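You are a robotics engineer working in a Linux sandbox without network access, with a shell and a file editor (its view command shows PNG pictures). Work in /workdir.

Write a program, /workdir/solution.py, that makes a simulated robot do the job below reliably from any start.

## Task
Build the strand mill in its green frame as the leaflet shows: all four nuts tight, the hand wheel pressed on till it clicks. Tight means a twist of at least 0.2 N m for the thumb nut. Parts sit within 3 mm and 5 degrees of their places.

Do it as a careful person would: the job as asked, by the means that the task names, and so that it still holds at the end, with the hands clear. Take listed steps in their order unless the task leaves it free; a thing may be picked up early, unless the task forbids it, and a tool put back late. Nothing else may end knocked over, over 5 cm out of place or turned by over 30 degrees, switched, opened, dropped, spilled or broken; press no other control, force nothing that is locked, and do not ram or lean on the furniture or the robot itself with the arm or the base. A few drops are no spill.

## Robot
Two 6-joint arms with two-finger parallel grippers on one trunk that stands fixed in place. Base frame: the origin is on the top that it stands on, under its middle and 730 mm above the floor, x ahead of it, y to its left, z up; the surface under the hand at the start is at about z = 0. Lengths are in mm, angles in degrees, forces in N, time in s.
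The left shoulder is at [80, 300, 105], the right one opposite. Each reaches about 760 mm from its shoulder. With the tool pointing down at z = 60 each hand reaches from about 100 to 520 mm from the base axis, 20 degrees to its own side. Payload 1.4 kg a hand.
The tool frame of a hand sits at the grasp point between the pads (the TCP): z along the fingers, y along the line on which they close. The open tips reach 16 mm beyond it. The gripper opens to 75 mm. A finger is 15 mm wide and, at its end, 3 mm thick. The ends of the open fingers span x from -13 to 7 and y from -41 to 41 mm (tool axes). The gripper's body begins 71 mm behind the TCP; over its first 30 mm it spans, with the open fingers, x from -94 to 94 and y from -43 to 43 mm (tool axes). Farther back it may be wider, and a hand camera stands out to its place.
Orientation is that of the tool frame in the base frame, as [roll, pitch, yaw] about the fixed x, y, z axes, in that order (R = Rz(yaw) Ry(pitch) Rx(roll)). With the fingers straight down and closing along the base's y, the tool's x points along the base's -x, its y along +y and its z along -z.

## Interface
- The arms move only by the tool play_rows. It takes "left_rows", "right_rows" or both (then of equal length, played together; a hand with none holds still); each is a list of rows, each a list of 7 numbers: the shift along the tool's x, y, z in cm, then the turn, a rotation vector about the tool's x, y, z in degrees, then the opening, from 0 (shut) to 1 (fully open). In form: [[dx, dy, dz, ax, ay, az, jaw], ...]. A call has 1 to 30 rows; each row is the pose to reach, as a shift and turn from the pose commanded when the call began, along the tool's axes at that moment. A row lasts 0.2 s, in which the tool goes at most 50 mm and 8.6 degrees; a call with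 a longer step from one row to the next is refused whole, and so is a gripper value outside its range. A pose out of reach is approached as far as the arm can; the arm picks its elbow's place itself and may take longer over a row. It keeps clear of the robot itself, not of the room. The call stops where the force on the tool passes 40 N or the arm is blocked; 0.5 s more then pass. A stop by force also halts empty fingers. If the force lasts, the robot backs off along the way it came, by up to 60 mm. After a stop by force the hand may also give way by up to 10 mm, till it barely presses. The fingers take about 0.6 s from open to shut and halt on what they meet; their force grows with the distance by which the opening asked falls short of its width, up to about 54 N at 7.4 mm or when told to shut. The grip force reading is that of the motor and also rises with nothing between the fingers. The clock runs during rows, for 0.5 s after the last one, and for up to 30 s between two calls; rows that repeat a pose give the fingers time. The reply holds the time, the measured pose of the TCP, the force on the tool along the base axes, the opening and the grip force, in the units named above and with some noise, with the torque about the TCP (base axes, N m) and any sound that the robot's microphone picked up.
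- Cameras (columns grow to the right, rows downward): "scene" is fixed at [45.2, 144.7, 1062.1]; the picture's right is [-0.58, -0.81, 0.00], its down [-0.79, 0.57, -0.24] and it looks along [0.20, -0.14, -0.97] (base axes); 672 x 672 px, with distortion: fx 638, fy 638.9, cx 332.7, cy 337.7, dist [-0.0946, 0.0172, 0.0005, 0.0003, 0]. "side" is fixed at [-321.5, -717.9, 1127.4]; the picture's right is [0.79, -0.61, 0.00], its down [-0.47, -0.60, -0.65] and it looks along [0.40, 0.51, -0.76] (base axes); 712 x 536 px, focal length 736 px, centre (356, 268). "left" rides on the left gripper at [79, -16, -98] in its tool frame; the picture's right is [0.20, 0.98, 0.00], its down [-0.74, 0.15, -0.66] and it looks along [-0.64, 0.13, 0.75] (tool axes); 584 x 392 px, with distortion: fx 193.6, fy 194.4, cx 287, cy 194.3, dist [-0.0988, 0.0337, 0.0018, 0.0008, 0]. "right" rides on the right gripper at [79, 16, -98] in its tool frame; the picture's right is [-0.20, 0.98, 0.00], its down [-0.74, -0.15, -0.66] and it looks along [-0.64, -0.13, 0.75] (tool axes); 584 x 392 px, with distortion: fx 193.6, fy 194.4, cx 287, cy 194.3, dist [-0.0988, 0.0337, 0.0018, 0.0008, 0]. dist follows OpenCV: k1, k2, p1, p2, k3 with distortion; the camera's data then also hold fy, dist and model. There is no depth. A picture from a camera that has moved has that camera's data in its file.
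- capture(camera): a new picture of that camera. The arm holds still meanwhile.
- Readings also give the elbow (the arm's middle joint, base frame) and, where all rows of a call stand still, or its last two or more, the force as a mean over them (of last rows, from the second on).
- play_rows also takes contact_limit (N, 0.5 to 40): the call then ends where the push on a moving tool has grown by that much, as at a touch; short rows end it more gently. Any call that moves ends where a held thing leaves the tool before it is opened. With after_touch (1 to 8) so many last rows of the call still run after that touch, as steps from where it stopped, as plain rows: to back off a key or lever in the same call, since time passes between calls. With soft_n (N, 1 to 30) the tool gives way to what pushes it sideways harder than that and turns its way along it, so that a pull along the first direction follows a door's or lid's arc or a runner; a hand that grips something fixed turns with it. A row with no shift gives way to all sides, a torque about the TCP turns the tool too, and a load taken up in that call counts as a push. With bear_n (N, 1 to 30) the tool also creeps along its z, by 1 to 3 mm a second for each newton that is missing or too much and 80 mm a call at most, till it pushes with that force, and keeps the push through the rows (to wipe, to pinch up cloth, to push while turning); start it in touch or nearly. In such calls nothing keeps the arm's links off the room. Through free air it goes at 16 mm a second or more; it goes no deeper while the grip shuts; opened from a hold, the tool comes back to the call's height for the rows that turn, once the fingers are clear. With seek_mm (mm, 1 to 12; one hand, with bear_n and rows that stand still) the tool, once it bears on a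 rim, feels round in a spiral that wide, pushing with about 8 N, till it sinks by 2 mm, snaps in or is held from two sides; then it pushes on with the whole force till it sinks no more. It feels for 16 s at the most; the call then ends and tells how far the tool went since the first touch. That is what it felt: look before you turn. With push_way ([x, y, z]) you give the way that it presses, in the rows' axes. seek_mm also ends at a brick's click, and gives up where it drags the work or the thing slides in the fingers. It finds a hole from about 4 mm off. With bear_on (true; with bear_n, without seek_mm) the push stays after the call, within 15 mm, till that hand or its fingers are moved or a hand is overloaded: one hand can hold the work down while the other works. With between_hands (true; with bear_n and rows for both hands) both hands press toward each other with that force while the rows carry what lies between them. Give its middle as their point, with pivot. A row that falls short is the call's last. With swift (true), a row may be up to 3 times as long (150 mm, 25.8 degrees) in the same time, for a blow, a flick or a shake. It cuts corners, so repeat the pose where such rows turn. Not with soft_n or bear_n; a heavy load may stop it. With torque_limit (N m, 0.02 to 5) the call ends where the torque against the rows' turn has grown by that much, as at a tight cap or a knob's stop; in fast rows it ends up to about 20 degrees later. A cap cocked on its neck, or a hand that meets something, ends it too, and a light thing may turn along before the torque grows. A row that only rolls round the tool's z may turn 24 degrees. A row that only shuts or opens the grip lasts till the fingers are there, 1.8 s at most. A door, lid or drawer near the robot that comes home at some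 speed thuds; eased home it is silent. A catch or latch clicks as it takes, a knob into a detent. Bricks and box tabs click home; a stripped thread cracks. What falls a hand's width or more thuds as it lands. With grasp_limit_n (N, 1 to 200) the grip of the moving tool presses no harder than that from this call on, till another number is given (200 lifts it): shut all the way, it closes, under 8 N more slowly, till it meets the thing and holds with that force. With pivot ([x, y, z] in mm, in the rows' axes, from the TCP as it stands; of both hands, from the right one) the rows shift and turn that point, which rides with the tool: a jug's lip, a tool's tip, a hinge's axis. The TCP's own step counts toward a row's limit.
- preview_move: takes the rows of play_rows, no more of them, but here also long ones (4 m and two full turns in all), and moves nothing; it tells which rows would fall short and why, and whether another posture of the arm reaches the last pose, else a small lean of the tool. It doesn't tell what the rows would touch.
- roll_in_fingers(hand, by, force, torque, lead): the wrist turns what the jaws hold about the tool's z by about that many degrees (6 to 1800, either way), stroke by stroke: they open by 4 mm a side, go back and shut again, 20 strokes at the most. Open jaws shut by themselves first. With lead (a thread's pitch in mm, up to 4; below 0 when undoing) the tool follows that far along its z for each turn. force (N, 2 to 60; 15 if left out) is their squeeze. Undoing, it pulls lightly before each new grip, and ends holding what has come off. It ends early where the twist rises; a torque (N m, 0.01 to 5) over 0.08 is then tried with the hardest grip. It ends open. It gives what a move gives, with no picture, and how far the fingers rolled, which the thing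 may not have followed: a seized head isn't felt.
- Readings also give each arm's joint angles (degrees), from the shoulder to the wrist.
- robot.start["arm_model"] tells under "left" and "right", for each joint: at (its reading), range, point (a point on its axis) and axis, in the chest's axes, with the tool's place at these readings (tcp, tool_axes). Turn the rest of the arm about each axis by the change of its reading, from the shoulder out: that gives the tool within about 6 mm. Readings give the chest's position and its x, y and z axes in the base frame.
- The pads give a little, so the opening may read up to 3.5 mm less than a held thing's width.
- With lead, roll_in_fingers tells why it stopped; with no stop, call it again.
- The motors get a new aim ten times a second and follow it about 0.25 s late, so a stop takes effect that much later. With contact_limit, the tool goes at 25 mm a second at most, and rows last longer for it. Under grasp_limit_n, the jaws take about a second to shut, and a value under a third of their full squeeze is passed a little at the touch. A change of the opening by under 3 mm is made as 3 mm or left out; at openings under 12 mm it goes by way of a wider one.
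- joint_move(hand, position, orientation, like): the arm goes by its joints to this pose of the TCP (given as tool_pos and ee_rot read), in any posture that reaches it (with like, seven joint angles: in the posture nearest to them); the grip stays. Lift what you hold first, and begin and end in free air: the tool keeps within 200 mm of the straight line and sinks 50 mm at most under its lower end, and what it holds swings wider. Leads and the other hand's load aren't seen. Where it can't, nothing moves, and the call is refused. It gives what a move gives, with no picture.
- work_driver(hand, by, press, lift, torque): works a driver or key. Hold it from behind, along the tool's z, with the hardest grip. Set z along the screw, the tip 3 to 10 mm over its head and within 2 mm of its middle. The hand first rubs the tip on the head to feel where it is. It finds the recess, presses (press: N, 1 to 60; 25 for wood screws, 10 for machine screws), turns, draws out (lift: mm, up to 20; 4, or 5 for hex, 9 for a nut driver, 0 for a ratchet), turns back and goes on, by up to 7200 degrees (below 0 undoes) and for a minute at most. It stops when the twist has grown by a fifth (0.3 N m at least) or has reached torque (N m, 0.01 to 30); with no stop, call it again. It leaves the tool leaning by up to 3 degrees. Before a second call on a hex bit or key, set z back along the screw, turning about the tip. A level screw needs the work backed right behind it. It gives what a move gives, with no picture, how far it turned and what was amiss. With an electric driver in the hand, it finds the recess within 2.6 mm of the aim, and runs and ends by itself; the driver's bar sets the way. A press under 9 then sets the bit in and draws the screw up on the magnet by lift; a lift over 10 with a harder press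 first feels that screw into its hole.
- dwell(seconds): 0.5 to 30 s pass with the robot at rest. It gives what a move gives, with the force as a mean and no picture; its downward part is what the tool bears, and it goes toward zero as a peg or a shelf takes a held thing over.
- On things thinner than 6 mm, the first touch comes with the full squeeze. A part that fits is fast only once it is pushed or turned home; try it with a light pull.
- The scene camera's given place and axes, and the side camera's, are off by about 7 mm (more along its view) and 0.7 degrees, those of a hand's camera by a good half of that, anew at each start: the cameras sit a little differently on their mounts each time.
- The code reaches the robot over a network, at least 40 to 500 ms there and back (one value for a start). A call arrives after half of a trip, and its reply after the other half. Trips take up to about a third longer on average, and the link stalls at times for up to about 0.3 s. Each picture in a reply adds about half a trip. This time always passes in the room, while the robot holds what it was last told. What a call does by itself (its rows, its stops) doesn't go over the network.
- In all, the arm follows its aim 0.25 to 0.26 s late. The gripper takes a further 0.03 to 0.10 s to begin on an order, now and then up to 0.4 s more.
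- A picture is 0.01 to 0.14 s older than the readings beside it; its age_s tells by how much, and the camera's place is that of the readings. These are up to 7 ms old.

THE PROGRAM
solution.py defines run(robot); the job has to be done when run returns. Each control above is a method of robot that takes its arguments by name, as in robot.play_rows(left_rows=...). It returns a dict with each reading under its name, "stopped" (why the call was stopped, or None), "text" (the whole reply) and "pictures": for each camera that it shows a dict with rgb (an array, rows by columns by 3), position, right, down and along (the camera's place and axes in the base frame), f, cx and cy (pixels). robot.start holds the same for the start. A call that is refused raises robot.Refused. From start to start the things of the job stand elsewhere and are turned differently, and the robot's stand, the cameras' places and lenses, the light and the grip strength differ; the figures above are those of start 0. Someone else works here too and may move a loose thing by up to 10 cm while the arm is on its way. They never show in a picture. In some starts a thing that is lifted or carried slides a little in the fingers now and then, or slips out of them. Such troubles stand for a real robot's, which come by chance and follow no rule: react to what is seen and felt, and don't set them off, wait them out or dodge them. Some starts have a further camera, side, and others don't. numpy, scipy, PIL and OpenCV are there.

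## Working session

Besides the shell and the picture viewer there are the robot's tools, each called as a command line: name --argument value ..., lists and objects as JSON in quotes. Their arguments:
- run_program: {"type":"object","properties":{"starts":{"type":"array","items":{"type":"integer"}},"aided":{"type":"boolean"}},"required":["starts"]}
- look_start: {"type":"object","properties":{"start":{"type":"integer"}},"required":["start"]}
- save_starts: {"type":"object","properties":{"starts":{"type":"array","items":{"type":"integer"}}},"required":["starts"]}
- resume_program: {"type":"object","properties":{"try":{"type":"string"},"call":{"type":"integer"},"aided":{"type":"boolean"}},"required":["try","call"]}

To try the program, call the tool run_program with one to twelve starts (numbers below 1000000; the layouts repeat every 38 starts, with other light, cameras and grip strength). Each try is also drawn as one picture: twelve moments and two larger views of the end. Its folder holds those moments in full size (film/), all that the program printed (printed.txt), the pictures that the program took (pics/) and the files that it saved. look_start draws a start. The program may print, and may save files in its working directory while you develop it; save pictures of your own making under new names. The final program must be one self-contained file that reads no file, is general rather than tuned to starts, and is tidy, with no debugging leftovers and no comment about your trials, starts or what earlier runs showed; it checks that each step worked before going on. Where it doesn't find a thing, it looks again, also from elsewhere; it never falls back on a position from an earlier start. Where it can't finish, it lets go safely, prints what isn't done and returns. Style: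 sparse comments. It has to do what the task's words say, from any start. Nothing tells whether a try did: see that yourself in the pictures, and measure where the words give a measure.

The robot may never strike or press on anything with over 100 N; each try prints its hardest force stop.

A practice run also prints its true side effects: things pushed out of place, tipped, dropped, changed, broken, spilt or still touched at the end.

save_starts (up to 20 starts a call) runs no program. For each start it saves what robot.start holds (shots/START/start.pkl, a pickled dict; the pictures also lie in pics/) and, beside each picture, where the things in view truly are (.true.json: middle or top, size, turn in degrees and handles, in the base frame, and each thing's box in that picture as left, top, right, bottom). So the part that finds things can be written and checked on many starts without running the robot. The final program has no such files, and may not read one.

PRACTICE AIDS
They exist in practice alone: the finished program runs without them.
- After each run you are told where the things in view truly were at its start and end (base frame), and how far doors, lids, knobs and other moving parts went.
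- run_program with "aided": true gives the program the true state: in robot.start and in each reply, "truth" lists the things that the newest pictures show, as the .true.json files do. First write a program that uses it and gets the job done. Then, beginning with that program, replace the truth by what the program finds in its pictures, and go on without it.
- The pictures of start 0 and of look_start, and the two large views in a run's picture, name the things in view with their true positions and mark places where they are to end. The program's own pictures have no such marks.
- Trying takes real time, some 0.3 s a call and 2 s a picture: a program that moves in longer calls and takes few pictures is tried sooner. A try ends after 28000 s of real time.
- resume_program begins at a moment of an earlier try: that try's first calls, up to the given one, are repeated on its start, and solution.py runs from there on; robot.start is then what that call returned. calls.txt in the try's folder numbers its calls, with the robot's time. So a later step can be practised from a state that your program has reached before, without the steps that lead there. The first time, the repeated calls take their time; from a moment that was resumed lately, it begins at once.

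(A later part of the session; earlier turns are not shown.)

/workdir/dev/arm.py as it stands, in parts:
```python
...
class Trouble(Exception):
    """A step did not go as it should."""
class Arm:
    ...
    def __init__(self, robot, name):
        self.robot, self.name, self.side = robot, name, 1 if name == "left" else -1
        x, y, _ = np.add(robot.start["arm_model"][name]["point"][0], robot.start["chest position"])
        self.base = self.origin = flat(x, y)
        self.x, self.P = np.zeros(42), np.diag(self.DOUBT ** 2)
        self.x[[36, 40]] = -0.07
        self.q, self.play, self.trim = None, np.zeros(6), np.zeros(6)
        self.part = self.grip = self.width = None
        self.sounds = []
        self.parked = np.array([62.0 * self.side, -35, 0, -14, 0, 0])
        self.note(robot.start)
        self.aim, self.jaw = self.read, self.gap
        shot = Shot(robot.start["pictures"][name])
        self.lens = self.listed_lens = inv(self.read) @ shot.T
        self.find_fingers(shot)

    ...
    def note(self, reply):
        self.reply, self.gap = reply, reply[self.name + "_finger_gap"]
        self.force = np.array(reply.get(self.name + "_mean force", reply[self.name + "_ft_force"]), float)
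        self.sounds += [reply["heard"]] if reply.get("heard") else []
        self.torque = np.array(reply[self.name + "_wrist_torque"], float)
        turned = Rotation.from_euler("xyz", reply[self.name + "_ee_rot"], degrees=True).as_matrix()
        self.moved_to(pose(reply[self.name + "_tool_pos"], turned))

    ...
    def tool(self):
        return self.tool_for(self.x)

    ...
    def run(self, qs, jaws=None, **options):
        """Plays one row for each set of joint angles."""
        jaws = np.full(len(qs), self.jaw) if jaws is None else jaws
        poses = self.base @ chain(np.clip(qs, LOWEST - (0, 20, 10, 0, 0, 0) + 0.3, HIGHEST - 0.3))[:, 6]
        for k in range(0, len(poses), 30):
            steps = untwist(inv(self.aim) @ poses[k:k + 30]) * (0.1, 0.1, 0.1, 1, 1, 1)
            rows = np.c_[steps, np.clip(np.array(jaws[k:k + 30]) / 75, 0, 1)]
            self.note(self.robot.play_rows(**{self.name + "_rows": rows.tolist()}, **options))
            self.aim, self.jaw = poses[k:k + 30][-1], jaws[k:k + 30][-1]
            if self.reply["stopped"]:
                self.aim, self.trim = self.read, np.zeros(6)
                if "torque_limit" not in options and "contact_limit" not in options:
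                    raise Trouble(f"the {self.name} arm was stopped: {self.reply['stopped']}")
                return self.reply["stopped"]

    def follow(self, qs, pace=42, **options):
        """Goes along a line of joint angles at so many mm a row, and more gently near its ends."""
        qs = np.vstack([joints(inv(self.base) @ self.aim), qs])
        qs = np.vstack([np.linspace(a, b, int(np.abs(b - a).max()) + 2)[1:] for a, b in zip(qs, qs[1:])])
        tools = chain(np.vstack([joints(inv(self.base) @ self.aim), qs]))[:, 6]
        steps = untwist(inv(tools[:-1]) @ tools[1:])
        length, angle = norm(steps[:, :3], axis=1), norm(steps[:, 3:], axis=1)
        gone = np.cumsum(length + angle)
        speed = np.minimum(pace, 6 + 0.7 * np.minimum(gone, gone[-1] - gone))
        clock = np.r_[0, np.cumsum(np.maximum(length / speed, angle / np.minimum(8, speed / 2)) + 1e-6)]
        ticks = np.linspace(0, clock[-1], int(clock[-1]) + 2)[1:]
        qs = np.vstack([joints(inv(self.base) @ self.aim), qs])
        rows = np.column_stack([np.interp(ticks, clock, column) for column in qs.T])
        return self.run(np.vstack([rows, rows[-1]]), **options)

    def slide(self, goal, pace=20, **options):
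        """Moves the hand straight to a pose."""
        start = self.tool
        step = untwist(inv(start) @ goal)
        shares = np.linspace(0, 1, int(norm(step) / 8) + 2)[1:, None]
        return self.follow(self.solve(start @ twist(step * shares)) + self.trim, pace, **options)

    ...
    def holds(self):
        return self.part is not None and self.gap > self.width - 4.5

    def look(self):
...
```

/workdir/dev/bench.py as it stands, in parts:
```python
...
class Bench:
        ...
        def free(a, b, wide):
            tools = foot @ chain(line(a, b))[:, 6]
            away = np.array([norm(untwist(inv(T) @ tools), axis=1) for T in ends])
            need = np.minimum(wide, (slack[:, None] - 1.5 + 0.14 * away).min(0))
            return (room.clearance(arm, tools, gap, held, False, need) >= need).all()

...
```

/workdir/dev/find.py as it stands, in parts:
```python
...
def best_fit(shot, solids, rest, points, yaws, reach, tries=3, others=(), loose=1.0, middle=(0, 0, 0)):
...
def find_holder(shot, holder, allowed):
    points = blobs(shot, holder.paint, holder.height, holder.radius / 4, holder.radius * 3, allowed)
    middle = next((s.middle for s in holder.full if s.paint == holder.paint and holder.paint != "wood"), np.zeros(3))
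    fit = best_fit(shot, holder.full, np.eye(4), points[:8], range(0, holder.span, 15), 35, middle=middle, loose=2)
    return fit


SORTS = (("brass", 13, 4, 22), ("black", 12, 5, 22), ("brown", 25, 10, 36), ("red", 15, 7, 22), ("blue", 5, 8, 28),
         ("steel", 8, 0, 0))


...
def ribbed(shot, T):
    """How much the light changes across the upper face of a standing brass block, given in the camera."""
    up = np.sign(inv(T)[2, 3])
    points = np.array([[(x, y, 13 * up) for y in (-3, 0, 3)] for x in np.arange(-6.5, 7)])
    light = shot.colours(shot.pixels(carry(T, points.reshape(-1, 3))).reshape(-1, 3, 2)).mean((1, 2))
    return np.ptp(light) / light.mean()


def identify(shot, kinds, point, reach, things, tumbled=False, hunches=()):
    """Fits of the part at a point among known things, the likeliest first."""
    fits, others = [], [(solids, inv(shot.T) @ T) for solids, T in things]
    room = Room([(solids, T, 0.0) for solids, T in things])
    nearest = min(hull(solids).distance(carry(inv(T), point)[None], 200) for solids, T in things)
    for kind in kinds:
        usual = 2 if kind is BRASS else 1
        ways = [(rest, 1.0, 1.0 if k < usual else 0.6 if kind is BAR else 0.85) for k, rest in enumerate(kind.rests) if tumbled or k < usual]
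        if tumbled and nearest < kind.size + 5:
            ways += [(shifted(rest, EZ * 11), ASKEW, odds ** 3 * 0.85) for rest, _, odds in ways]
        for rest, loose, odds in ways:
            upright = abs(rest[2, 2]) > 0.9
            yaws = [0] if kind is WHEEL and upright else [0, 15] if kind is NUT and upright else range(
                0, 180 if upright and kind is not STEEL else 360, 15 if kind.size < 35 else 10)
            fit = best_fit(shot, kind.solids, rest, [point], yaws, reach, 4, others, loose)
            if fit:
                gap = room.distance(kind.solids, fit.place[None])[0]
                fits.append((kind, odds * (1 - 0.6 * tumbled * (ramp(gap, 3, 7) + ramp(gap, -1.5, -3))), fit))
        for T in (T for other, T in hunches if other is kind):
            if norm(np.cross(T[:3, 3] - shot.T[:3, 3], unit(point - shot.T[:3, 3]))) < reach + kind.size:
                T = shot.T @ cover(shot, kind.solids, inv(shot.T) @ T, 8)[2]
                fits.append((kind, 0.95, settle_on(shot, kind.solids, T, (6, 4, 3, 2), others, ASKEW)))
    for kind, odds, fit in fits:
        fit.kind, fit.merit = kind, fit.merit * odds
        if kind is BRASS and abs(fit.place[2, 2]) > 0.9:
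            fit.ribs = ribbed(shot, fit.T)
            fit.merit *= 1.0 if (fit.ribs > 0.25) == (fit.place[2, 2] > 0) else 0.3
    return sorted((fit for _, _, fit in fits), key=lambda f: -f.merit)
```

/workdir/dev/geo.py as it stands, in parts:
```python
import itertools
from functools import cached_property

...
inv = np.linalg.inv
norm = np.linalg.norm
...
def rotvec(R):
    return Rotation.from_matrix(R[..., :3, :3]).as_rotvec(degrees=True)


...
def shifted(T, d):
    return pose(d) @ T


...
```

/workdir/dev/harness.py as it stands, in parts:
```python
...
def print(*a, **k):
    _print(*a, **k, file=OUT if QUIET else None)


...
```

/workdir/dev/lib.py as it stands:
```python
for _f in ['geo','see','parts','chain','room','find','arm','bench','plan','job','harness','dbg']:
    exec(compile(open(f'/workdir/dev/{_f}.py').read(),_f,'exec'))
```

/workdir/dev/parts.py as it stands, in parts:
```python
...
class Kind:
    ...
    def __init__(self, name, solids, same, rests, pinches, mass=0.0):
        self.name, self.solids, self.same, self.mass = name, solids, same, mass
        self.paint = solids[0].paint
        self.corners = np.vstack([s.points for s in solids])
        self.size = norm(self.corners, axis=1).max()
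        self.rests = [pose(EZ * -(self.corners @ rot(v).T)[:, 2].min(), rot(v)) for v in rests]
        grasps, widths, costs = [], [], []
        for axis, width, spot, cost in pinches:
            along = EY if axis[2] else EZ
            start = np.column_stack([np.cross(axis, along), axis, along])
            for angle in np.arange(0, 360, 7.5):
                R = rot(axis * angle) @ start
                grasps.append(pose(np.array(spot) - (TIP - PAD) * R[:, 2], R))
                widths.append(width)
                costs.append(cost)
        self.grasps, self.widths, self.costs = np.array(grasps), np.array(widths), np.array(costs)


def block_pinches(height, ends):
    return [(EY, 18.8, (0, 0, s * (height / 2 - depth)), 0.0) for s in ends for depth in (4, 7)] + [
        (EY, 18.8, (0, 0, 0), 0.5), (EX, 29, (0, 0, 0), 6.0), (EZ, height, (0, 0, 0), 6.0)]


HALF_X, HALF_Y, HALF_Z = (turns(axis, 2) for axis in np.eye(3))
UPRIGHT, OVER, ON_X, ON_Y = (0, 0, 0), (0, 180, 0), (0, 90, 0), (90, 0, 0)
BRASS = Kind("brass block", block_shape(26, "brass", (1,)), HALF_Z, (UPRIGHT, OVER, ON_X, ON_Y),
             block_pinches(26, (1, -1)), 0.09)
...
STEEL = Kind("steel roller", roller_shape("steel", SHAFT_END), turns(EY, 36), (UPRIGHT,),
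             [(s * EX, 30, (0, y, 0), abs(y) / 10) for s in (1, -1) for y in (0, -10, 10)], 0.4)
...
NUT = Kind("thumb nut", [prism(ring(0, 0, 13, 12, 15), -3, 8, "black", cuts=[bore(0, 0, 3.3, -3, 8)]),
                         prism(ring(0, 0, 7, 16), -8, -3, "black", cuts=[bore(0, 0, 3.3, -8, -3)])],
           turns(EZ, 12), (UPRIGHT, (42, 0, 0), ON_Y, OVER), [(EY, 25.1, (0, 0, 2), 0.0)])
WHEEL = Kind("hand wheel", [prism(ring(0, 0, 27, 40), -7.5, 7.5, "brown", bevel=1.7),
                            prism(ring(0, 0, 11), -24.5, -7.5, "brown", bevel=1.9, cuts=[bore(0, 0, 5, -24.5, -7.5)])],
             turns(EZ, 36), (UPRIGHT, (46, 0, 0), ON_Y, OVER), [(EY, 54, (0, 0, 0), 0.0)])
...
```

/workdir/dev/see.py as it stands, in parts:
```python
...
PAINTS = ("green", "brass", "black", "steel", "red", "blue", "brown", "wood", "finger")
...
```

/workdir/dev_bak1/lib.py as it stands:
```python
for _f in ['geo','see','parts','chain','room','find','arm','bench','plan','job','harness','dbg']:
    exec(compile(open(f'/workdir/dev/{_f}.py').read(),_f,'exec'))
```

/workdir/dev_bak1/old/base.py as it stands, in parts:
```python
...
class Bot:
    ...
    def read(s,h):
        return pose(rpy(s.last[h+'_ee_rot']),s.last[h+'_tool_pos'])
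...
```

```bash
cd /workdir/dev; cat harness.py build.py x1.py x4.py d1.py d2.py dbg.py show.py p1.py; ls /workdir/runs
```

```text
# ================================================================ DEV HARNESS
import pickle, io, time, traceback, base64, zlib
np.set_printoptions(precision=2, suppress=True, linewidth=200)
LOG, NOTES = [], []
INJECT = []


def _named():
    out = {}
    for n, v in globals().items():
        if isinstance(v, (Kind, type)) and getattr(v, '__module__', None) == Kind.__module__ or n in ('FRAME', 'CRADLE', 'RACK', 'STAND', 'LEAFLET'):
            out[n] = v
        if isinstance(v, Kind):
            out[n + '.solids'] = v.solids
    for k, h in enumerate(HOLDERS):
        out['H%d' % k] = h
    return out


def freeze(obj):
    names = {id(v): n for n, v in _named().items()}
    class P(pickle.Pickler):
        def persistent_id(s, o):
            if isinstance(o, Logged): return 'robot'
            if isinstance(o, Shot): return 'none'
            return names.get(id(o))
    f = io.BytesIO(); P(f).dump(obj); return f.getvalue()


def thaw(data, robot=None):
    names = _named(); names['robot'] = robot; names['none'] = None
    class U(pickle.Unpickler):
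        def persistent_load(s, n): return names[n]
    return U(io.BytesIO(data)).load()


class Logged:
    def __init__(s, robot, first=0):
        s.r, s.start, s.Refused, s.n = robot, robot.start, robot.Refused, first
        LOG.append((first, 'start', {}, s.slim(robot.start)))

    def slim(s, r):
        r = dict(r)
        r['pictures'] = {c: dict(p, rgb=cv2.imencode('.png', np.asarray(p['rgb']))[1]) for c, p in r['pictures'].items()}
        return r

    def inject(s, k):
        key = [a for a in k if a.endswith('_rows')][0]
        rows = np.array(k[key])
        if rows[-1, 6] > 0 or 'torque_limit' in k or np.abs(rows[:, :6]).max() < 0.8: return
        if INJECT[0] >= len(rows):
            INJECT[0] -= len(rows); return
        at = INJECT.pop(0); keep = INJECT[:]; INJECT.clear()
        gap = [l[3] for l in LOG if key[:-5] + '_finger_gap' in l[3]][-1][key[:-5] + '_finger_gap']
        rows = np.vstack([rows, [rows[-1]] * 3])[:min(at + 3, 27)]; at = len(rows) - 3
        rows[at:, 6] = min(1, (gap + 9) / 75)
        rows = np.vstack([rows, [rows[-1]] * 3])
        s.play_rows(**{key: rows.tolist()})
        r = s.play_rows(**{key: [[0] * 7] * 3})
        say('injected slip', s.n, 'gap', r[key[:-5] + '_finger_gap'], r[key[:-5] + '_tool_pos'])
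        INJECT[:] = keep
        return dict(r, stopped='injected: the held thing left the tool')

    def __getattr__(s, name):
        def call(**k):
            if name == 'play_rows' and INJECT:
                r = s.inject(k)
                if r: return r
            s.n += 1
            r = getattr(s.r, name)(**k)
            LOG.append((s.n, name, k, s.slim(r)))
            if r.get('stopped'): (print if 'torque_limit' in k else say)('!stopped', s.n, r['stopped'][:100])
            if r.get('heard'): say('!sound', s.n, r['heard'])
            return r
        return call


CHECK = {}


def mark(job, tag):
    CHECK[job.robot.n] = tag, freeze(job)
    print('#', job.robot.n, tag, 't=%.0f' % max(a.reply['time_s'] for a in job.arms))


def NOTE(tag, shot, fit):
    o = fit.outline
    if len(o.points) and hasattr(o, 'trust'):
        NOTES.append((getattr(shot, 'n', LOG[-1][0]), tag, shot.pixels(carry(fit.T, o.points)).astype(np.float32), o.trust.astype(np.float16), o.miss(shot, fit.T).astype(np.float16), fit.T))


def TRUE(job, arm, name, near, shoot=True):
    """true pose of the named thing nearest to a mill point, in mill axes"""
    if shoot: arm.look()
    ts = LOG[-1][3].get('truth') or []
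    for r in [LOG[-1][3]] + [l[3] for l in LOG]:
        for t in r.get('truth') or []:
            if 'frame' in t['name']: job.__dict__.setdefault('_frame', t)
    best = None
    F = job.__dict__.get('_F')
    if F is None: return None
    for t in ts:
        if name in t['name']:
            p = carry(inv(F), t['centre'])
            if best is None or norm(p - near) < norm(best[0] - near): best = p, t['yaw'], t['tilt'], {k: v for k, v in t.items() if k not in ('name', 'centre', 'size', 'yaw', 'tilt', 'foot_top_z', 'box')}
    return best


_run = globals().get('run')


_print = print
OUT = io.StringIO()


def print(*a, **k):
    _print(*a, **k, file=OUT if QUIET else None)


QUIET = False


def say(*a):
    print('>>', *a)
    if QUIET: _print(*a)


def run(robot):
    global QUIET
    QUIET = True
    t0 = time.process_time()
    robot = Logged(robot, RESUME[0] if RESUME else 0)
    try:
        if RESUME:
            job = thaw(zlib.decompress(base64.b64decode(RESUME[1])), robot)
            experiment(job)
        elif 'experiment' in globals():
            experiment(Job(robot))
        else:
            _run(robot)
    except Exception:
        print(traceback.format_exc()); say(robot.n, traceback.format_exc()[-260:])
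    say('calls', robot.n, 'cpu %.0f' % (time.process_time() - t0))
    open('out.txt', 'w').write(OUT.getvalue())
    pickle.dump((LOG, NOTES, CHECK), open('log.pkl', 'wb'))
"""build.py [final] [exp.py] [run start call]"""
import sys,re,pickle,glob,base64,zlib
MODS=['geo','see','parts','chain','room','find','arm','bench','plan','job']
a=sys.argv[1:]
src=''.join(open(f'/workdir/dev/{m}.py').read() for m in MODS)
if a[:1]==['final']:
    src='\n'.join(l for l in src.split('\n') if not l.rstrip().endswith('#D'))
else:
    src+=open('/workdir/dev/harness.py').read()
    if a and a[0].endswith('.py'): src+='\n'+open(a.pop(0)).read()
    res=None
    if a:
        run,st,call=a
        ck=pickle.load(open(glob.glob(f'/workdir/runs/{int(run):03d}_start{st}*/log.pkl')[0],'rb'))[2][int(call)]
        print('resume at',ck[0]);res=(int(call),base64.b64encode(zlib.compress(ck[1])).decode())
    src+=f'\nRESUME = {res!r}\n'
compile(src,'s','exec');open('/workdir/solution.py','w').write(src);print(src.count('\n'),'lines')
def experiment(job):
    if not RESUME:
        job.survey()
        mark(job,'surveyed')
    try:
        job.build()
    finally:
        say('placed',sum(bool(s.part) for st in job.steps for s in st))
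    job.use(None)
def things(job):
    return LOG[-1][3].get('truth') or []
def experiment(job):
    job.survey()
    rng=np.random.default_rng(int(abs(job.arms[0].origin[0,3])*100))
    WORD={BRASS:'brass',SPACER:'spacer',STEEL:'steel',RED:'red',BAR:'clamp',NUT:'nut',WHEEL:'wheel',GUIDE:'guide'}
    job.use(None);job.from_above(62);mark(job,'ref')
    for k in (8,5,5,7,3,1,6,6,0,2):
        step=job.steps[k];kind=step[0].kind
        INJECT[:]=[int(rng.choice([2,3,5,7,9,11,14,17,21,26,32]))]
        before=[t['centre'] for l in LOG for t in l[3].get('truth') or [] if WORD[kind] in t['name']]
        try:
            move=job.with_grip(job.fetch(step),step)
            if move.seat: job.approach(move)
            else: job.travel(move.arm,shifted(move.T,EZ*LIFT)@inv(move.arm.grip))
            INJECT[:]=[0];move.arm.slide(shifted(move.arm.tool,EZ*10))
        except Trouble as e:
            print('trouble',e)
        INJECT.clear()
        arm=[a for a in job.arms if a.part]
        try:
            if not arm:
                for a in job.arms:
                    if abs(a.q-a.parked).max()>10:
                        a.set_jaw(min(75,a.gap+10));a.slide(shifted(a.tool,EZ*30))
                job.use(None);job.review(job.from_above(62));say('no drop',kind.name);continue
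            arm=arm[0];job.parts.remove(arm.part);arm.part=None;KIT[kind]-=1
            at=arm.tool[:3,3];n0=job.robot.n
            arm.slide(shifted(arm.tool,EZ*30));arm.set_jaw(75)
            job.use(None);job.from_above(62);n1=job.robot.n
            new=[t for t in things(job) if WORD[kind] in t['name']]
            M=arm.origin@inv(arm.base)
            fresh=[t for t in new if all(norm(np.subtract(t['centre'],b))>1.5 for b in before)]
            new=sorted(fresh or new,key=lambda t:norm(carry(M,t['centre'])[:2]-at[:2]))
            p=carry(M,new[0]['centre']) if new else np.r_[at[:2],10]
            ns=[n1];mark(job,'scene')
            for dist,skip in ((190,0),(190,10),(150,3)):
                if job.look_at(arm,p,dist,skip) is not None: ns.append(job.robot.n);mark(job,'view')
            job.mirages.append(p[:2])
            say('DROP',WORD[kind],'from',at.round(),'to',p.round(),new and (new[0]['tilt'],new[0]['foot_top_z']),ns)
            NOTES.append((-1,'drop',WORD[kind],new[:1],ns,(arm.name,at,p)))
        except Trouble as e:
            say('trouble',e)
    job.use(None)
exec(open('/workdir/dev/lib.py').read())
def samples(run,starts):
    for st in starts:
        R=Run(run,st)
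        for n in R.notes:
            if n[0]==-1: yield R,st,n[2],n[3],n[4],n[5]
def shot_of(R,n):
    j=R.job(n);cam=list(R.log[n][2]['pictures'])[0];shot=Shot(R.pic(n));arm=None
    j.robot=type('r',(),{'n':n})
    if cam=='scene':shot.T=j.overhead
    else:
        arm=[a for a in j.arms if a.name==cam][0];shot.T=arm.tool@arm.lens
    return j,arm,j.hide(shot,arm)
def crop(R,n,shot,p,half,sc,tag=''):
    uv=shot.project(p).round().astype(int);im=cv2.copyMakeBorder(R.pic(n)['rgb'][...,::-1],*[400]*4,cv2.BORDER_CONSTANT)
    x,y=np.clip(uv+400,half,1e9).astype(int)
    c=im[y-half:y+half,x-half:x+half]
    if c.shape[:2]!=(2*half,)*2:c=np.zeros((2*half,2*half,3),np.uint8)
    return label(cv2.resize(c,None,fx=sc,fy=sc,interpolation=cv2.INTER_CUBIC),tag)
if __name__=='__main__':
    ims=[]
    for R,st,word,tr,ns,(name,at,p) in samples(24,range(9,15)):
        if word in sys.argv[1:]:
            for n in ns[:2]:
                j,arm,shot=shot_of(R,n)
                ims.append(crop(R,n,shot,p,64 if arm else 48,1.5 if arm else 2,f'{st} {n} {word}'))
            if len(ns)<2: ims.append(ims[-1]*0)
    mont(ims,8)
exec(open('/workdir/dev/d1.py').read().split("if __name__")[0])
KN={'brass':BRASS,'spacer':SPACER,'steel':STEEL,'red':RED,'clamp':BAR,'nut':NUT,'wheel':WHEEL,'guide':GUIDE}
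def over(R,n,shot,fit,p,tag,half=64,sc=1.5):
    im=crop(R,n,shot,p,half,sc)
    if fit is not None and len(fit.outline.points):
        o=shot.project(p).round()-half
        for q,t in zip((shot.pixels(carry(fit.T,fit.outline.points))-o+.5)*sc-.5,getattr(fit.outline,'trust',np.ones(999))):
            cv2.circle(im,tuple(int(x) for x in q*16),7,(0,255,255) if t>.05 else (255,0,255),-1,cv2.LINE_AA,4)
    return label(im,tag)
ims=[]
for R,st,word,tr,ns,(name,at,p) in samples(24,range(9,15)):
    if word not in sys.argv[1:] or not tr:continue
    kind=KN[word];print(st,word,p.round(),tr[0]['tilt'],tr[0]['foot_top_z'])
    for n in ns:
        j,arm,shot=shot_of(R,n);t=time.time()
        kinds=[k for k in KIT if k.paint==kind.paint and (k is kind or k.paint!='steel')]
        hunches=[(k,T@U) for h,T in j.holders.items() for k,U in h.parts]+[(s.kind,s.out(s.T,5.7*(s.kind is NUT))) for step in j.steps for s in step]
        near=min(hull(s).distance(carry(inv(T),p)[None],99) for s,T in [(FRAME,np.eye(4))]+j.things())
        fits=identify(shot,kinds,p,25,[(FRAME,np.eye(4))]+j.things(),True,hunches)
        print('   ',n,'%.1fs'%(time.time()-t),' | '.join('%s%s m%.0f s%.2f h%.2f z%.0f y%.0f t%.0f'%(f.kind.name[:3],'*'*f.askew,f.merit,f.score,f.share,f.place[2,3],heading(f.place),np.degrees(np.arccos(np.clip(f.place[2,1 if f.kind in(STEEL,RED) else 2],-1,1)))) for f in fits[:2]))
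        if n in ns[:2]:ims.append(over(R,n,shot,fits[0] if fits else None,p,f'{st} {n} {word}',64 if arm else 48,1.5 if arm else 2))
    if len(ns)<2:ims.append(ims[-1]*0)
mont(ims,8)
import pickle,glob,json,sys,time
from mont import mont,label
np.set_printoptions(precision=2,suppress=True,linewidth=200)
class Run:
    def __init__(s,run,st=''):
        s.dir=sorted(glob.glob(f'/workdir/runs/{int(run):03d}_start{st}' if st!='' else f'/workdir/runs/{int(run):03d}_*')+glob.glob(f'/workdir/runs/{int(run):03d}_start{st}_*'))[0]
        log,s.notes,s.check=pickle.load(open(s.dir+'/log.pkl','rb'))
        s.log={n:(name,k,r) for n,name,k,r in log}
    def pic(s,n,cam=None):
        ps=s.log[n][2]['pictures'];p=ps[cam] if cam else list(ps.values())[0]
        return dict(p,rgb=cv2.imdecode(p['rgb'],cv2.IMREAD_UNCHANGED))
    def pics(s,a=1,b=1e9): return [n for n,(name,k,r) in s.log.items() if r['pictures'] and a<=n<=b]
    def job(s,n): return thaw(s.check[n][1])
    def draw(s,n,sc=1,crop=None,tags=None,centre=None,dots=True):
        im=cv2.resize(s.pic(n)['rgb'][...,::-1],None,fx=sc,fy=sc,interpolation=cv2.INTER_CUBIC);allp=[];names=[]
        last={}
        for m,tag,uv,tr,ms,T in s.notes:
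            if m==n and (tags is None or any(t in tag for t in tags)): last[tag]=uv,tr,ms
        for tag,(uv,tr,ms) in last.items():
            if 'frame' not in tag or len(last)==1: allp.append(uv)
            names.append(tag)
            for p,t,m in zip((uv+.5)*sc-.5,tr,ms):
                col=(255,0,0) if t<.03 else (0,0,255) if abs(m)>1 else (0,255,255)
                if dots:cv2.circle(im,tuple(int(x) for x in p*16),9,col,-1,cv2.LINE_AA,4)
        if crop:
            w,h=(crop,crop) if np.isscalar(crop) else crop
            if centre is not None:c=np.array(centre)*sc
            elif allp:p=np.vstack(allp);c=(p.min(0)+p.max(0))/2*sc
            else:c=np.array(im.shape[1::-1])/2
            x=int(np.clip(c[0]-w//2,0,max(0,im.shape[1]-w)));y=int(np.clip(c[1]-h//2,0,max(0,im.shape[0]-h)))
            im=im[y:y+h,x:x+w]
        return label(im,f'{n} '+','.join(names))
def readT(r,h):
    return pose(r[h+'_tool_pos'],Rotation.from_euler('xyz',r[h+'_ee_rot'],degrees=True).as_matrix())
def draw(shot,raw,items,sc=2,crop=None,tag=''):
    im=cv2.resize(raw[...,::-1],None,fx=sc,fy=sc,interpolation=cv2.INTER_CUBIC)
    allp=[]
    for o,T in items:
        uv=shot.pixels(carry(T,o.points));allp.append(uv)
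        tr=getattr(o,'trust',np.ones(len(uv)));ms=o.miss(shot,T) if hasattr(o,'found') else 0*tr
        for p,t,m in zip((uv+.5)*sc-.5,tr,ms):
            col=(255,0,0) if t<.03 else (0,0,255) if abs(m)>1 else (0,255,255)
            cv2.circle(im,tuple(int(x) for x in p*16),10,col,-1,cv2.LINE_AA,4)
    if crop:
        p=np.vstack(allp);c=((p.min(0)+p.max(0))/2*sc).astype(int) if len(p) else shot.size*sc//2
        x=int(np.clip(c[0]-crop//2,0,max(0,im.shape[1]-crop)));y=int(np.clip(c[1]-crop//2,0,max(0,im.shape[0]-crop)))
        im=im[y:y+crop,x:x+crop]
    return label(im,tag)
"""show.py run start cols scale crop(WxH|0) n1 n2 | a-b ... [raw]"""
exec(open('/workdir/dev/lib.py').read())
a=sys.argv[1:];raw='raw' in a
if raw:a.remove('raw')
R=Run(a[0],a[1]);ns=[]
for x in a[5:]:
    ns+=R.pics(*map(int,x.split('-'))) if '-' in x else [int(x)]
crop=None if a[4]=='0' else tuple(map(int,a[4].split('x'))) if 'x' in a[4] else int(a[4])
mont([R.draw(n,float(a[3]),crop,dots=not raw) for n in ns],int(a[2]));print(ns)
exec(open('/workdir/dev/lib.py').read())
import f2,io,contextlib
class FakeRobot:
    def preview_move(s,**k):return {'text':''}
KN={'brass':BRASS,'spacer':SPACER,'steel':STEEL,'red':RED,'clamp':BAR,'nut':NUT,'wheel':WHEEL,'guide':GUIDE}
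def truthM(th):
    g=[t for t in th if 'guide' in t['name']][0]
    return flat(*g['centre'][:2],0,g['yaw']+90)@flat(0,320)
def true_parts(th,Mt):
    out=[]
    for x in th:
        k=[v for n,v in KN.items() if n in x['name']]
        if not k:continue
        k=k[0];c=carry(inv(Mt),np.array(x['centre']));yaw=x['yaw']+90-heading(Mt)
        if k in(STEEL,RED):T=pose((c[0],335,25))
        elif k is WHEEL:T=flat(c[0],c[1],25)
        else:T=flat(*c,yaw)@pose(R=rot(OVER if x['tilt']>120 else UPRIGHT))
        out.append(Part(k,T))
    return out
def fake(n):
    r=FakeRobot();r.start=pickle.load(open(f'../shots/{n}/start.pkl','rb'))
    with contextlib.redirect_stdout(io.StringIO()):b=Job(r)
    th=f2.truth(n);Mt=truthM(th);b.margin=0
    for a in b.arms:a.origin=inv(Mt)@a.base;a.q=a.parked
    b.parts=true_parts(th,Mt);b.leaflet=f2.R[n][2] if n!=6 else flat(160,0)
    b.holders={HOLDERS[0]:flat(-50,335),HOLDERS[1]:flat(0,-320),HOLDERS[2]:flat(30,-185)}
    return b
if __name__=='__main__':
  for n in map(int,sys.argv[1:]) if sys.argv[1:] else f2.R:
    b=fake(n);o=[];t=time.time()
    for step in b.steps:
        for _ in range(10):
            empty=[s for s in step if not s.part]
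            if not empty:break
            parts=[p for p in b.parts if p.state=='loose' and p.kind is step[0].kind]
            if not parts:o.append('none');break
            m=b.plan(parts,empty)
            if m.cost==np.inf:o.append(step[0].kind.name[:3]+':----');break
            o.append('%s%s:%s%.0f'%('' if m.seat else '>',m.part.kind.name[:3],m.arm.name[0].upper(),m.cost)+('/%d'%m.fall if m.fall else ''))
            m.part.T=m.T
            if m.seat:m.seat.part=m.part;m.part.state='placed'
    print(n,*o,'%.0fs'%(time.time()-t),flush=True)
003_start1
004_start4
005_start4
006_start1
006_start12
006_start8
007_start1
008_start0
008_start3
009_start0
009_start2
010_start2
011_start0
011_start10
011_start13
011_start2
011_start20
011_start5
011_start7
011_start9
012_start0
013_start0
013_start4
013_start5
014_start0
015_start0
016_start0
017_start0
018_start0
019_start0
020_start0
021_start0
022_start0
023_start1
023_start2
023_start3
023_start4
023_start5
023_start6
023_start7
023_start8
024_start10
024_start11
024_start12
024_start13
024_start14
024_start9
```

View /workdir/start0/pics/000_scene.png

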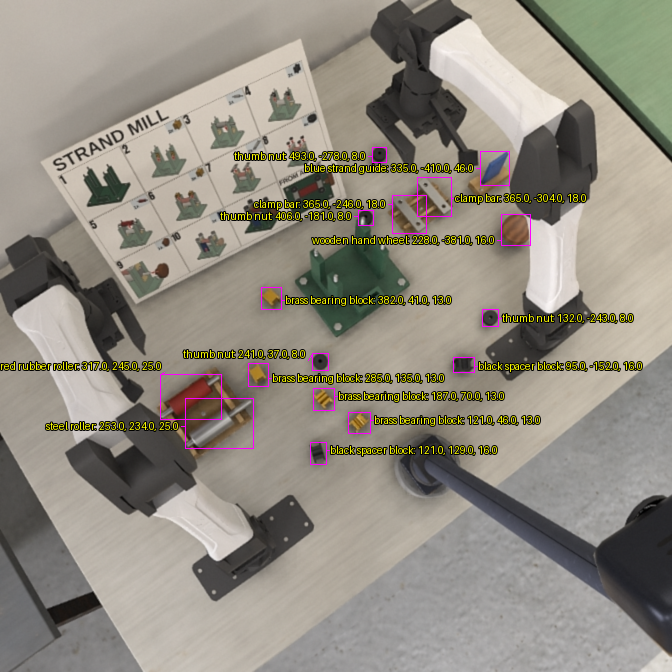

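```bash
cd /workdir; ls runs/023_start1 runs/022_start0; for s in 1 2 3 4 5 6 7 8; do echo "== $s"; cat runs/023_start$s/printed.txt | cut -c1-220 | head -30; done
```

```text
runs/022_start0:
calls.txt
film
film.png
log.pkl
out.txt
pics
printed.txt
solution.py

runs/023_start1:
calls.txt
film
film.png
log.pkl
out.txt
pics
printed.txt
solution.py
== 1
set down brass block [-195.8   -46.03] -5 81
set down spacer block [-169.43   78.69] -5 212
peck left clamp bar [-0.   -1.85  0.  ] 1.3 394
peck front right thumb nut [-0.59 -0.42  0.  ] -0.8 539
slid hand wheel 910 [ 0.3  -0.25 -1.83 -1.58 -1.5   1.34]
!stopped 911 stopped in row 12 (right hand): the held thing left the tool; the commanded pose is now the measured
!sound 911 thud
placed 14
911 lution.py", line 903, in run
    raise Trouble(f"the {self.name} arm was stopped: {self.reply['stopped']}")
<run_path>.Trouble: the right arm was stopped: stopped in row 12 (right hand): the held thing left the tool; the commanded pose is now the measured one

calls 911 cpu 106
== 2
set down brass block [-211.83   52.13] -3 96
gone thumb nut [ 14.39 165.23   8.  ] -0.17 379
peck front right thumb nut [-1.35 -0.74  0.  ] -0.9 402
peck front right thumb nut [-0.83 -0.39  0.  ] -0.6 407
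peck front right thumb nut [-0.77  0.03  0.  ] -0.8 410
placed 14
833  ~~~~~~~~~~^^^^^^^
  File "solution.py", line 1769, in fetch
    self.pick(move)
    ~~~~~~~~~^^^^^^
  File "solution.py", line 1542, in pick
    raise Trouble(f"the {part.kind.name} is not where it was")
<run_path>.Trouble: the hand wheel is not where it was

calls 833 cpu 61
== 3
gone brass block [ 42.53 210.38  13.  ] -0.23 132
gone thumb nut [-306.34   25.44    8.  ] 0.00 175
gone thumb nut [-306.1    26.02    8.  ] -0.02 187
gone thumb nut [-305.56   25.85    8.  ] -0.03 200
gone thumb nut [-211.9   94.     8. ] 0.11 206
slid spacer block 220 [-1.33 -0.02 -1.92  0.18  0.42  0.28]
gone brass block [ 46.1  214.76  13.  ] -0.17 271
gone brass block [ 47.7  214.04  13.  ] -0.22 303
gone brass block [ 47.71 214.13  13.  ] -0.20 307
gone brass block [ 47.8  214.03  13.  ] -0.19 311
gone brass block [ 47.72 214.12  13.  ] -0.19 315
gone brass block [ 47.71 214.11  13.  ] -0.17 319
gone brass block [ 47.77 214.06  13.  ] -0.19 323
gone brass block [ 47.66 214.09  13.  ] -0.20 327
gone brass block [ 47.7  214.04  13.  ] -0.19 331
gone brass block [ 47.68 214.06  13.  ] -0.20 335
gone brass block [ 47.78 214.02  13.  ] -0.17 339
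gone brass block [ 47.71 214.09  13.  ] -0.20 343
gone brass block [ 47.74 214.03  13.  ] -0.21 347
placed 7
347 ove = self.with_grip(self.fetch(empty), empty)
                          ~~~~~~~~~~^^^^^^^
  File "solution.py", line 1772, in fetch
    raise Trouble(f"no {empty[0].kind.name} stays where it is seen")
<run_path>.Trouble: no brass block stays where it is seen

calls 347 cpu 42
== 4
slid brass block 70 [ 3.14  0.06  5.23  0.05  5.4  -0.12]
peck lower right brass block [ 0.38 -0.18  0.  ] -3.4 78
set down steel roller [-179.91 -163.18] -3 117
mirage steel roller [-179.91 -163.18   15.  ] 124
placed 2
190  in advance
    move = self.with_grip(self.fetch(empty), empty)
                          ~~~~~~~~~~^^^^^^^
  File "solution.py", line 1759, in fetch
    raise Trouble(f"no {empty[0].kind.name} is to be seen")
<run_path>.Trouble: no steel roller is to be seen

calls 190 cpu 18
== 5
peck left spacer block [ 0.13 -0.27  0.  ] -3.2 150
!stopped 209 stopped in row 4 (left hand): the held thing left the tool; the commanded pose is now the measured o
placed 5
209 "solution.py", line 903, in run
    raise Trouble(f"the {self.name} arm was stopped: {self.reply['stopped']}")
<run_path>.Trouble: the left arm was stopped: stopped in row 4 (left hand): the held thing left the tool; the commanded pose is now the measured one

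calls 209 cpu 17
== 6
placed 0
28 ~~~~~~~~~~^^^^^^^
  File "solution.py", line 1769, in fetch
    self.pick(move)
    ~~~~~~~~~^^^^^^
  File "solution.py", line 1542, in pick
    raise Trouble(f"the {part.kind.name} is not where it was")
<run_path>.Trouble: the brass block is not where it was

calls 28 cpu 7
== 7
placed 1
64 ~~~~~~~~~~^^^^^^^
  File "solution.py", line 1769, in fetch
    self.pick(move)
    ~~~~~~~~~^^^^^^
  File "solution.py", line 1542, in pick
    raise Trouble(f"the {part.kind.name} is not where it was")
<run_path>.Trouble: the brass block is not where it was

calls 64 cpu 9
== 8
!stopped 254 stopped in row 4 (left hand): the held thing left the tool; the commanded pose is now the measured o
placed 7
254 "solution.py", line 903, in run
    raise Trouble(f"the {self.name} arm was stopped: {self.reply['stopped']}")
<run_path>.Trouble: the left arm was stopped: stopped in row 4 (left hand): the held thing left the tool; the commanded pose is now the measured one

calls 254 cpu 21
```

```bash
cd /workdir; grep -l "left the tool" runs/*/out.txt runs/*/printed.txt | sort -u; cd dev; cat > q1.py <<'E'
exec(open('/workdir/dev/lib.py').read())
import re
for d in sorted(glob.glob('/workdir/runs/0[12]*/log.pkl')):
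    run,st=re.findall(r'(\d+)_start(\d+)',d)[0]
    try:R=Run(run,st)
    except Exception as e: continue
    for n,(name,k,r) in R.log.items():
        if 'left the tool' in (r.get('stopped') or ''):
            h=[a for a in k if a.endswith('_rows')][0][:-5]
            if np.array(k[h+'_rows'])[:,6].max()>0: continue
            print(run,st,n,r['stopped'][:40],r.get('heard'))
            for m in range(n-5,n+1):
                x=R.log[m][2]
                if h+'_tool_pos' in x:print('    ',m,R.log[m][0],x['time_s'],x[h+'_tool_pos'],x[h+'_finger_gap'],len(R.log[m][1].get(h+'_rows',[])))
E
python3 q1.py
```

```text
runs/016_start0/out.txt
runs/016_start0/printed.txt
runs/023_start1/out.txt
runs/023_start1/printed.txt
runs/023_start5/out.txt
runs/023_start5/printed.txt
runs/023_start8/out.txt
runs/023_start8/printed.txt
runs/024_start10/out.txt
runs/024_start11/out.txt
runs/024_start11/printed.txt
runs/024_start12/out.txt
runs/024_start13/out.txt
runs/024_start14/out.txt
runs/024_start9/out.txt
016 0 508 stopped in row 17 (right hand): the held None
     503 play_rows 703.5 [314.0, -132.7, 159.9] 24.8 17
     505 play_rows 704.8 [312.3, -131.7, 159.8] 35.8 2
     506 play_rows 708.5 [309.8, -134.5, 159.3] 35.8 16
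     507 play_rows 710.5 [309.6, -134.9, 159.0] 24.8 3
     508 play_rows 715.1 [325.8, -140.2, 161.8] 0.0 17
023 1 911 stopped in row 12 (right hand): the held thud
     906 play_rows 1767.7 [101.9, -126.5, 35.4] 70.0 4
     908 play_rows 1769.5 [101.2, -126.7, 35.4] 51.8 3
     909 play_rows 1771.3 [102.2, -127.4, 67.0] 51.8 5
     911 play_rows 1775.0 [251.7, -189.2, 187.5] 0.0 30
023 5 209 stopped in row 4 (left hand): the held t None
     204 play_rows 350.2 [317.4, 394.7, 54.6] 46.0 2
     206 play_rows 352.6 [316.3, 394.3, 33.8] 46.0 4
     208 play_rows 355.1 [316.2, 394.4, 33.0] 28.8 3
     209 play_rows 357.5 [317.4, 392.6, 64.6] 0.0 4
023 8 254 stopped in row 4 (left hand): the held t None
     249 play_rows 362.0 [422.8, 159.5, 31.2] 35.0 4
     251 play_rows 363.8 [423.1, 159.4, 30.1] 18.2 3
     252 play_rows 365.5 [422.7, 159.5, 59.8] 18.2 5
     254 play_rows 367.6 [390.6, 147.6, 121.1] 0.0 29
024 11 161 stopped in row 5 (left hand): the held t None
     156 play_rows 229.8 [251.9, 248.8, 51.7] 45.8 2
     158 play_rows 231.5 [252.1, 247.7, 32.3] 45.8 4
     160 play_rows 233.1 [251.6, 247.8, 32.2] 29.0 3
     161 play_rows 234.4 [252.9, 247.5, 62.4] 0.0 5
```

```bash
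cd /workdir/dev; cat > q2.py <<'E'
exec(open('/workdir/dev/lib.py').read())
import re
for d in sorted(glob.glob('/workdir/runs/0[12]*/log.pkl')):
    run,st=re.findall(r'(\d+)_start(\d+)',d)[0]
    try:R=Run(run,st)
    except Exception as e: continue
    ns=[n for n,(name,k,r) in R.log.items() if name=='play_rows' and any('reach' in x for x in r)]
    if ns:
        print(run,st,ns[:20]); r=R.log[ns[0]][2]; print(r['text'][:900]); print([k for k in r if 'left_' not in k and 'right_' not in k])
E
python3 q2.py | cut -c1-400
```

```text
024 12 [43, 49, 51, 54, 64, 68, 84, 86, 88, 91, 93, 96, 97, 111, 112, 115, 116, 117, 120, 123]
time_s: 94.1
left_tool_pos: [141.7, 465.1, 315.0]
left_ee_rot: [179.0, 47.6, -116.5]
left_ft_force: [0.1, 1.0, 0.1]
left_wrist_torque: [0.06, 0.0, 0.0]
left_finger_gap: 75.0
left_finger_force: 0.0
left_joint angles: [-62.2, -34.9, 0.0, 90.4, 76.9, 91.9, 0.9]
left_elbow: [-0.9, 184.1, 320.9]
right_tool_pos: [131.2, 184.8, 146.0]
right_ee_rot: [179.6, 23.4, -100.0]
right_ft_force: [-0.7, -6.3, -2.6]
right_wrist_torque: [-0.02, 0.01, -0.02]
right_finger_gap: 75.0
right_finger_force: 0.0
right_joint angles: [81.6, 42.1, 0.0, 42.5, 72.1, 90.3, 1.5]
right_elbow: [89.0, -105.1, 300.9]
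right hand out of reach, approached as far as the arm can: row 25 (row 25: the arm would meet the other arm; short by 17.0 mm and 1.0 degrees)
right joints allow a turn about the tool's z of: [70.0, 0.0]
chest position: [-0.1, -0.0, 105.1]
chest axes: [[1.0, 0.0, 0.0], [0.0, 1.0, 0.0], [0.0, 0.0, 1.0]]
['stopped', 'text', 'time_s', 'right hand out of reach, approached as far as the arm can', "right joints allow a turn about the tool's z of", 'chest position', 'chest axes', 'truth', 'pictures']
```

```bash
cd /workdir/dev; cp -r /workdir/dev /workdir/dev_bak2; grep -h "stopped" /workdir/runs/022_start0/out.txt | cut -c1-170 | sort | uniq -c | sort -rn | head -5; python3 - <<'E'
import re
def sub(f,a,b,cnt=1):
    s=open(f).read(); assert s.count(a)>=1,(f,a); assert cnt!=1 or s.count(a)==1,(f,a,s.count(a)); open(f,'w').write(s.replace(a,b))
# ---- parts
sub('parts.py','''        self.grasps, self.widths, self.costs = np.array(grasps), np.array(widths), np.array(costs)
''','''        self.grasps, self.widths, self.costs = np.array(grasps), np.array(widths), np.array(costs)

    def yaws(self, rest, step):
        """The headings that make a difference to a part that lies so."""
        up = rest[2, :3]
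        return range(0, 360 // (self.same[:, :3, :3] @ up @ up > 0.999).sum(), step)

    def apart(self, A, B):
        """Distance and angle between two poses of the part."""
        return norm(A[:3, 3] - B[:3, 3]), norm(rotvec(inv(A) @ B @ self.same), axis=1).min()
''')
# ---- find
sub('find.py','''            upright = abs(rest[2, 2]) > 0.9
            yaws = [0] if kind is WHEEL and upright else [0, 15] if kind is NUT and upright else range(
                0, 180 if upright and kind is not STEEL else 360, 15 if kind.size < 35 else 10)
            fit = best_fit(shot, kind.solids, rest, [point], yaws, reach, 4, others, loose)
''','''            fit = best_fit(shot, kind.solids, rest, [point], kind.yaws(rest, 15 if kind.size < 35 else 10), reach, 4, others, loose)
''')
sub('find.py','''        fit.kind, fit.merit = kind, fit.merit * odds
        if kind is BRASS and abs(fit.place[2, 2]) > 0.9:
            fit.ribs = ribbed(shot, fit.T)
            fit.merit *= 1.0 if (fit.ribs > 0.25) == (fit.place[2, 2] > 0) else 0.3
    return sorted((fit for _, _, fit in fits), key=lambda f: -f.merit)
''','''        weigh(shot, fit, kind, odds)
    return sorted((fit for _, _, fit in fits), key=lambda f: -f.merit)
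''')
sub('find.py','''def identify(''','''def weigh(shot, fit, kind, odds):
    fit.kind, fit.odds, fit.merit = kind, odds, fit.merit * odds
    if kind is BRASS and abs(fit.place[2, 2]) > 0.9 and (ribbed(shot, fit.T) > 0.25) != (fit.place[2, 2] > 0):
        fit.merit *= 0.3
    return fit


def identify(''')
sub('find.py','''    fit = best_fit(shot, holder.full, np.eye(4), points[:8], range(0, holder.span, 15), 35, middle=middle, loose=2)
    return fit


SORTS = (("brass", 13, 4, 22), ("black", 12, 5, 22), ("brown", 25, 10, 36), ("red", 15, 7, 22), ("blue", 5, 8, 28),
         ("steel", 8, 0, 0))
''','''    return best_fit(shot, holder.full, np.eye(4), points[:8], range(0, holder.span, 15), 35, middle=middle, loose=2)


# For each paint: the height and least and most thickness of its patches, and the paints that look like it.
PATCHES = {"brass": (13, 4, 22, ("wood", "brown")), "black": (12, 5, 22, ("steel",)), "brown": (25, 10, 36, ("wood", "brass")),
           "red": (15, 7, 22, ()), "blue": (5, 8, 28, ()), "steel": (8, 0, 0, PAINTS)}
''')
# ---- arm
sub('arm.py','''        self.part = self.grip = self.width = None
        self.sounds = []
''','''        self.part = self.grip = self.width = self.refuge = self.trying = None
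        self.sounds, self.snags = [], []
''')
sub('arm.py','''            self.note(self.robot.play_rows(**{self.name + "_rows": rows.tolist()}, **options))
            self.aim, self.jaw = poses[k:k + 30][-1], jaws[k:k + 30][-1]
            if self.reply["stopped"]:
                self.aim, self.trim = self.read, np.zeros(6)
                if "torque_limit" not in options and "contact_limit" not in options:
                    raise Trouble(f"the {self.name} arm was stopped: {self.reply['stopped']}")
                return self.reply["stopped"]
''','''            try:
                self.note(self.robot.play_rows(**{self.name + "_rows": rows.tolist()}, **options))
            except self.robot.Refused as refusal:
                raise Trouble(f"the {self.name} arm refused a move: {refusal}") from refusal
            self.aim, self.jaw = poses[k:k + 30][-1], jaws[k:k + 30][-1]
            stopped = self.reply["stopped"]
            if stopped:
                self.aim, self.trim = self.read, np.zeros(6)
                if "torque_limit" in options and "torque" in stopped:
                    return True
                raise Trouble(f"the {self.name} arm {stopped}")
            if any("out of reach" in key for key in self.reply):
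                self.aim_here()
                raise Trouble(f"the {self.name} arm fell short")
            if self.part and self.jaw == 0 and not self.holds():
                raise Trouble(f"the {self.part.kind.name} slipped out")
        return False

    def aim_here(self):
        """Makes the pose where the hand is the commanded one."""
        self.aim, self.trim = self.read, np.zeros(6)
        position, orientation, like = (self.reply[f"{self.name}_{key}"] for key in ("tool_pos", "ee_rot", "joint angles"))
        with contextlib.suppress(self.robot.Refused):
            self.note(self.robot.joint_move(hand=self.name, position=position, orientation=orientation, like=like))
''')
sub('arm.py','''        return self.part is not None and self.gap > self.width - 4.5
''','''        return self.gap > min(self.width - 4.5, self.width / 2)

    def back_out(self):
        """Draws the hand back, the way it went in, to where it last was free."""
        if self.refuge:
            point, way = self.refuge
            depth = (self.tool[:3, 3] - point) @ way
            if depth > 2:
                self.slide(shifted(self.tool, -way * depth), 10)
''')
sub('geo.py','import itertools\n','import contextlib\nimport itertools\n')
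E
```

```text
(no output)
```

```bash
cd /workdir/dev; grep -h "stop" /workdir/runs/02[0-3]*/out.txt | cut -c1-170 | sed 's/[0-9]\+/N/g' | sort | uniq -c | sort -rn | head -8;  cat > q3.py <<'E'
exec(open('/workdir/dev/lib.py').read())
import collections
c=collections.Counter()
for run,st in ((22,0),(23,1),(23,2)):
    R=Run(run,st)
    for n,(name,k,r) in R.log.items():
        if r.get('stopped'):c[r['stopped'][:200]]+=1
        if r.get('heard'):c['heard '+str(r['heard'])]+=1
print(c)
E
python3 q3.py; grep -n "tight after\|twist" /workdir/runs/022_start0/out.txt | head -30 | cut -c1-200
```

```text
      6     raise Trouble(f"the {self.name} arm was stopped: {self.reply['stopped']}")
      5 !stopped N stopped in row N (right hand): the torque grew by the amount asked; the commanded pose is now the me
      4 <run_path>.Trouble: the left arm was stopped: stopped in row N (left hand): the held thing left the tool; the commanded pose is now the measured one
      4    !stopped N stopped in row N (right hand): the torque grew by the amount asked; the commanded pose is now the measured one
      3 !stopped N stopped in row N (left hand): the torque grew by the amount asked; the commanded pose is now the mea
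      2 >> !stopped N stopped in row N (left hand): the held thing left the tool; the commanded pose is now the measured o
      2 <run_path>.Trouble: the right arm was stopped: stopped in row N (right hand): the held thing left the tool; the commanded pose is now the measured one
      1 >> !stopped N stopped in row N (right hand): the held thing left the tool; the commanded pose is now the measured
Counter({'stopped in row 4 (right hand): the torque grew by the amount asked; the commanded pose is now the measured one': 2, 'heard snap': 1, 'stopped in row 3 (left hand): the torque grew by the amount asked; the commanded pose is now the measured one': 1, 'stopped in row 9 (right hand): the torque grew by the amount asked; the commanded pose is now the measured one': 1, 'stopped in row 7 (left hand): the torque grew by the amount asked; the commanded pose is now the measured one': 1, 'stopped in row 6 (left hand): the torque grew by the amount asked; the commanded pose is now the measured one': 1, 'stopped in row 12 (right hand): the held thing left the tool; the commanded pose is now the measured one': 1, 'heard thud': 1, 'stopped in row 6 (right hand): the torque grew by the amount asked; the commanded pose is now the measured one': 1, 'stopped in row 7 (right hand): the torque grew by the amount asked; the commanded pose is now the measured one': 1})
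```

```bash
cd /workdir; grep -h "tight after\|  twist\|^stroke\|  check\|^wheel\|  push" runs/023_start1/out.txt | cut -c1-170 | head -90
```

```text
  check 0.41 n23 [-0.03  0.47 -1.14] 57
  check 0.53 n32 [-0.04 -0.35 -0.77] 122
  check 0.49 n49 [ 0.28  0.03 -0.84] 154
  check 0.72 n24 [-0.02 -0.11 -0.52] 189
  check 0.64 n20 [-0.03 -0.02 -1.14] 248
  check 0.75 n116 [-0.13 -0.81 -1.77] 281
  check 0.71 n45 [ 0.1  -0.32 -1.45] 315
  check 0.68 n59 [ 0.03  0.15 -1.6 ] 343
  check 0.40 n50 [ 0.15 -0.56 -0.04] 370
  check 0.42 n67 [ 0.07  0.62 -0.63] 406
stroke back left thumb nut left 19 lean 25
  check 0.65 n74 [-0.13 -0.15  0.37] 436
  twist 1 23.4 [ 1.2 -1.5  2.7] [-0.29  0.01  0.22] [0.24 0.73 4.68] 508
  twist 2 23.4 [ 2.4 -2.   3.9] [0.06 0.02 0.35] [-0.27 -0.01  4.65] 509
  twist 3 23.4 [ 1.6 -2.6  1. ] [ 0.1  -0.09  0.45] [-0.29 -0.13  4.83] 510
  twist 4 23.4 [ 1.8 -2.4  2.3] [ 0.05 -0.01  0.48] [-0.54 -0.48  4.81] 511
tight after 16 strokes [0.   0.18 0.31 0.41 0.44] idle 0.04 511
  check 0.78 n56 [-0.02 -0.42 -0.11] 514
stroke front right thumb nut right 19 lean 30
  check 0.59 n63 [ 0.08 -0.08  0.13] 550
  twist 7 23.1 [ 2.5  1.  -0.3] [0.2  0.01 0.24] [1.56 2.27 4.98] 620
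  twist 8 23.1 [4.  2.  1.3] [0.25 0.24 0.4 ] [1.88 1.99 5.04] 621
  twist 9 23.1 [-0.5 -1.5 -1.3] [0.16 0.07 0.44] [2.26 1.94 5.15] 622
  twist 10 23.4 [3.8 3.7 1.3] [-0.27  0.08  0.5 ] [2.7  1.   4.98] 623
tight after 16 strokes [0.   0.21 0.37 0.41 0.47] idle 0.03 623
  check 0.72 n71 [ 0.11 -0.12  0.08] 626
stroke back right thumb nut left 19 lean 40
  check 0.66 n78 [-0.48  0.02  0.56] 659
  twist 7 23.4 [-2.1  2.1  0.9] [-0.08 -0.01  0.28] [ 1.03 -1.03  6.13] 731
  twist 8 23.4 [-1.  -0.6  6.5] [0.04 0.15 0.43] [ 1.01 -1.12  5.97] 732
  twist 9 23.4 [ 0.1 -1.3  4.9] [-0.02  0.06  0.47] [ 0.48 -1.54  6.06] 733
tight after 16 strokes [0.   0.26 0.41 0.45] idle 0.02 733
  check 0.58 n52 [-0.26 -0.48 -0.34] 736
stroke front left thumb nut left 19 lean 20
  check 0.69 n74 [ 0.05 -0.19  0.42] 820
  twist 5 23.4 [ 1.1 -1.7  1.8] [ 0.   -0.07  0.25] [1.53 0.7  4.97] 891
  twist 6 23.4 [ 0.5 -1.9  1.9] [ 0.11 -0.1   0.4 ] [1.37 0.29 4.76] 892
  twist 7 23.4 [-0.9 -2.2  0.5] [ 0.22 -0.03  0.51] [1.43 0.17 4.76] 893
  twist 8 23.4 [ 0.8 -2.9  2.9] [ 0.19 -0.16  0.55] [ 0.9  -0.41  4.77] 894
tight after 16 strokes [0.   0.21 0.36 0.47 0.51] idle 0.04 894
  check 0.69 n65 [ 0.32 -0.28  0.18] 897
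```

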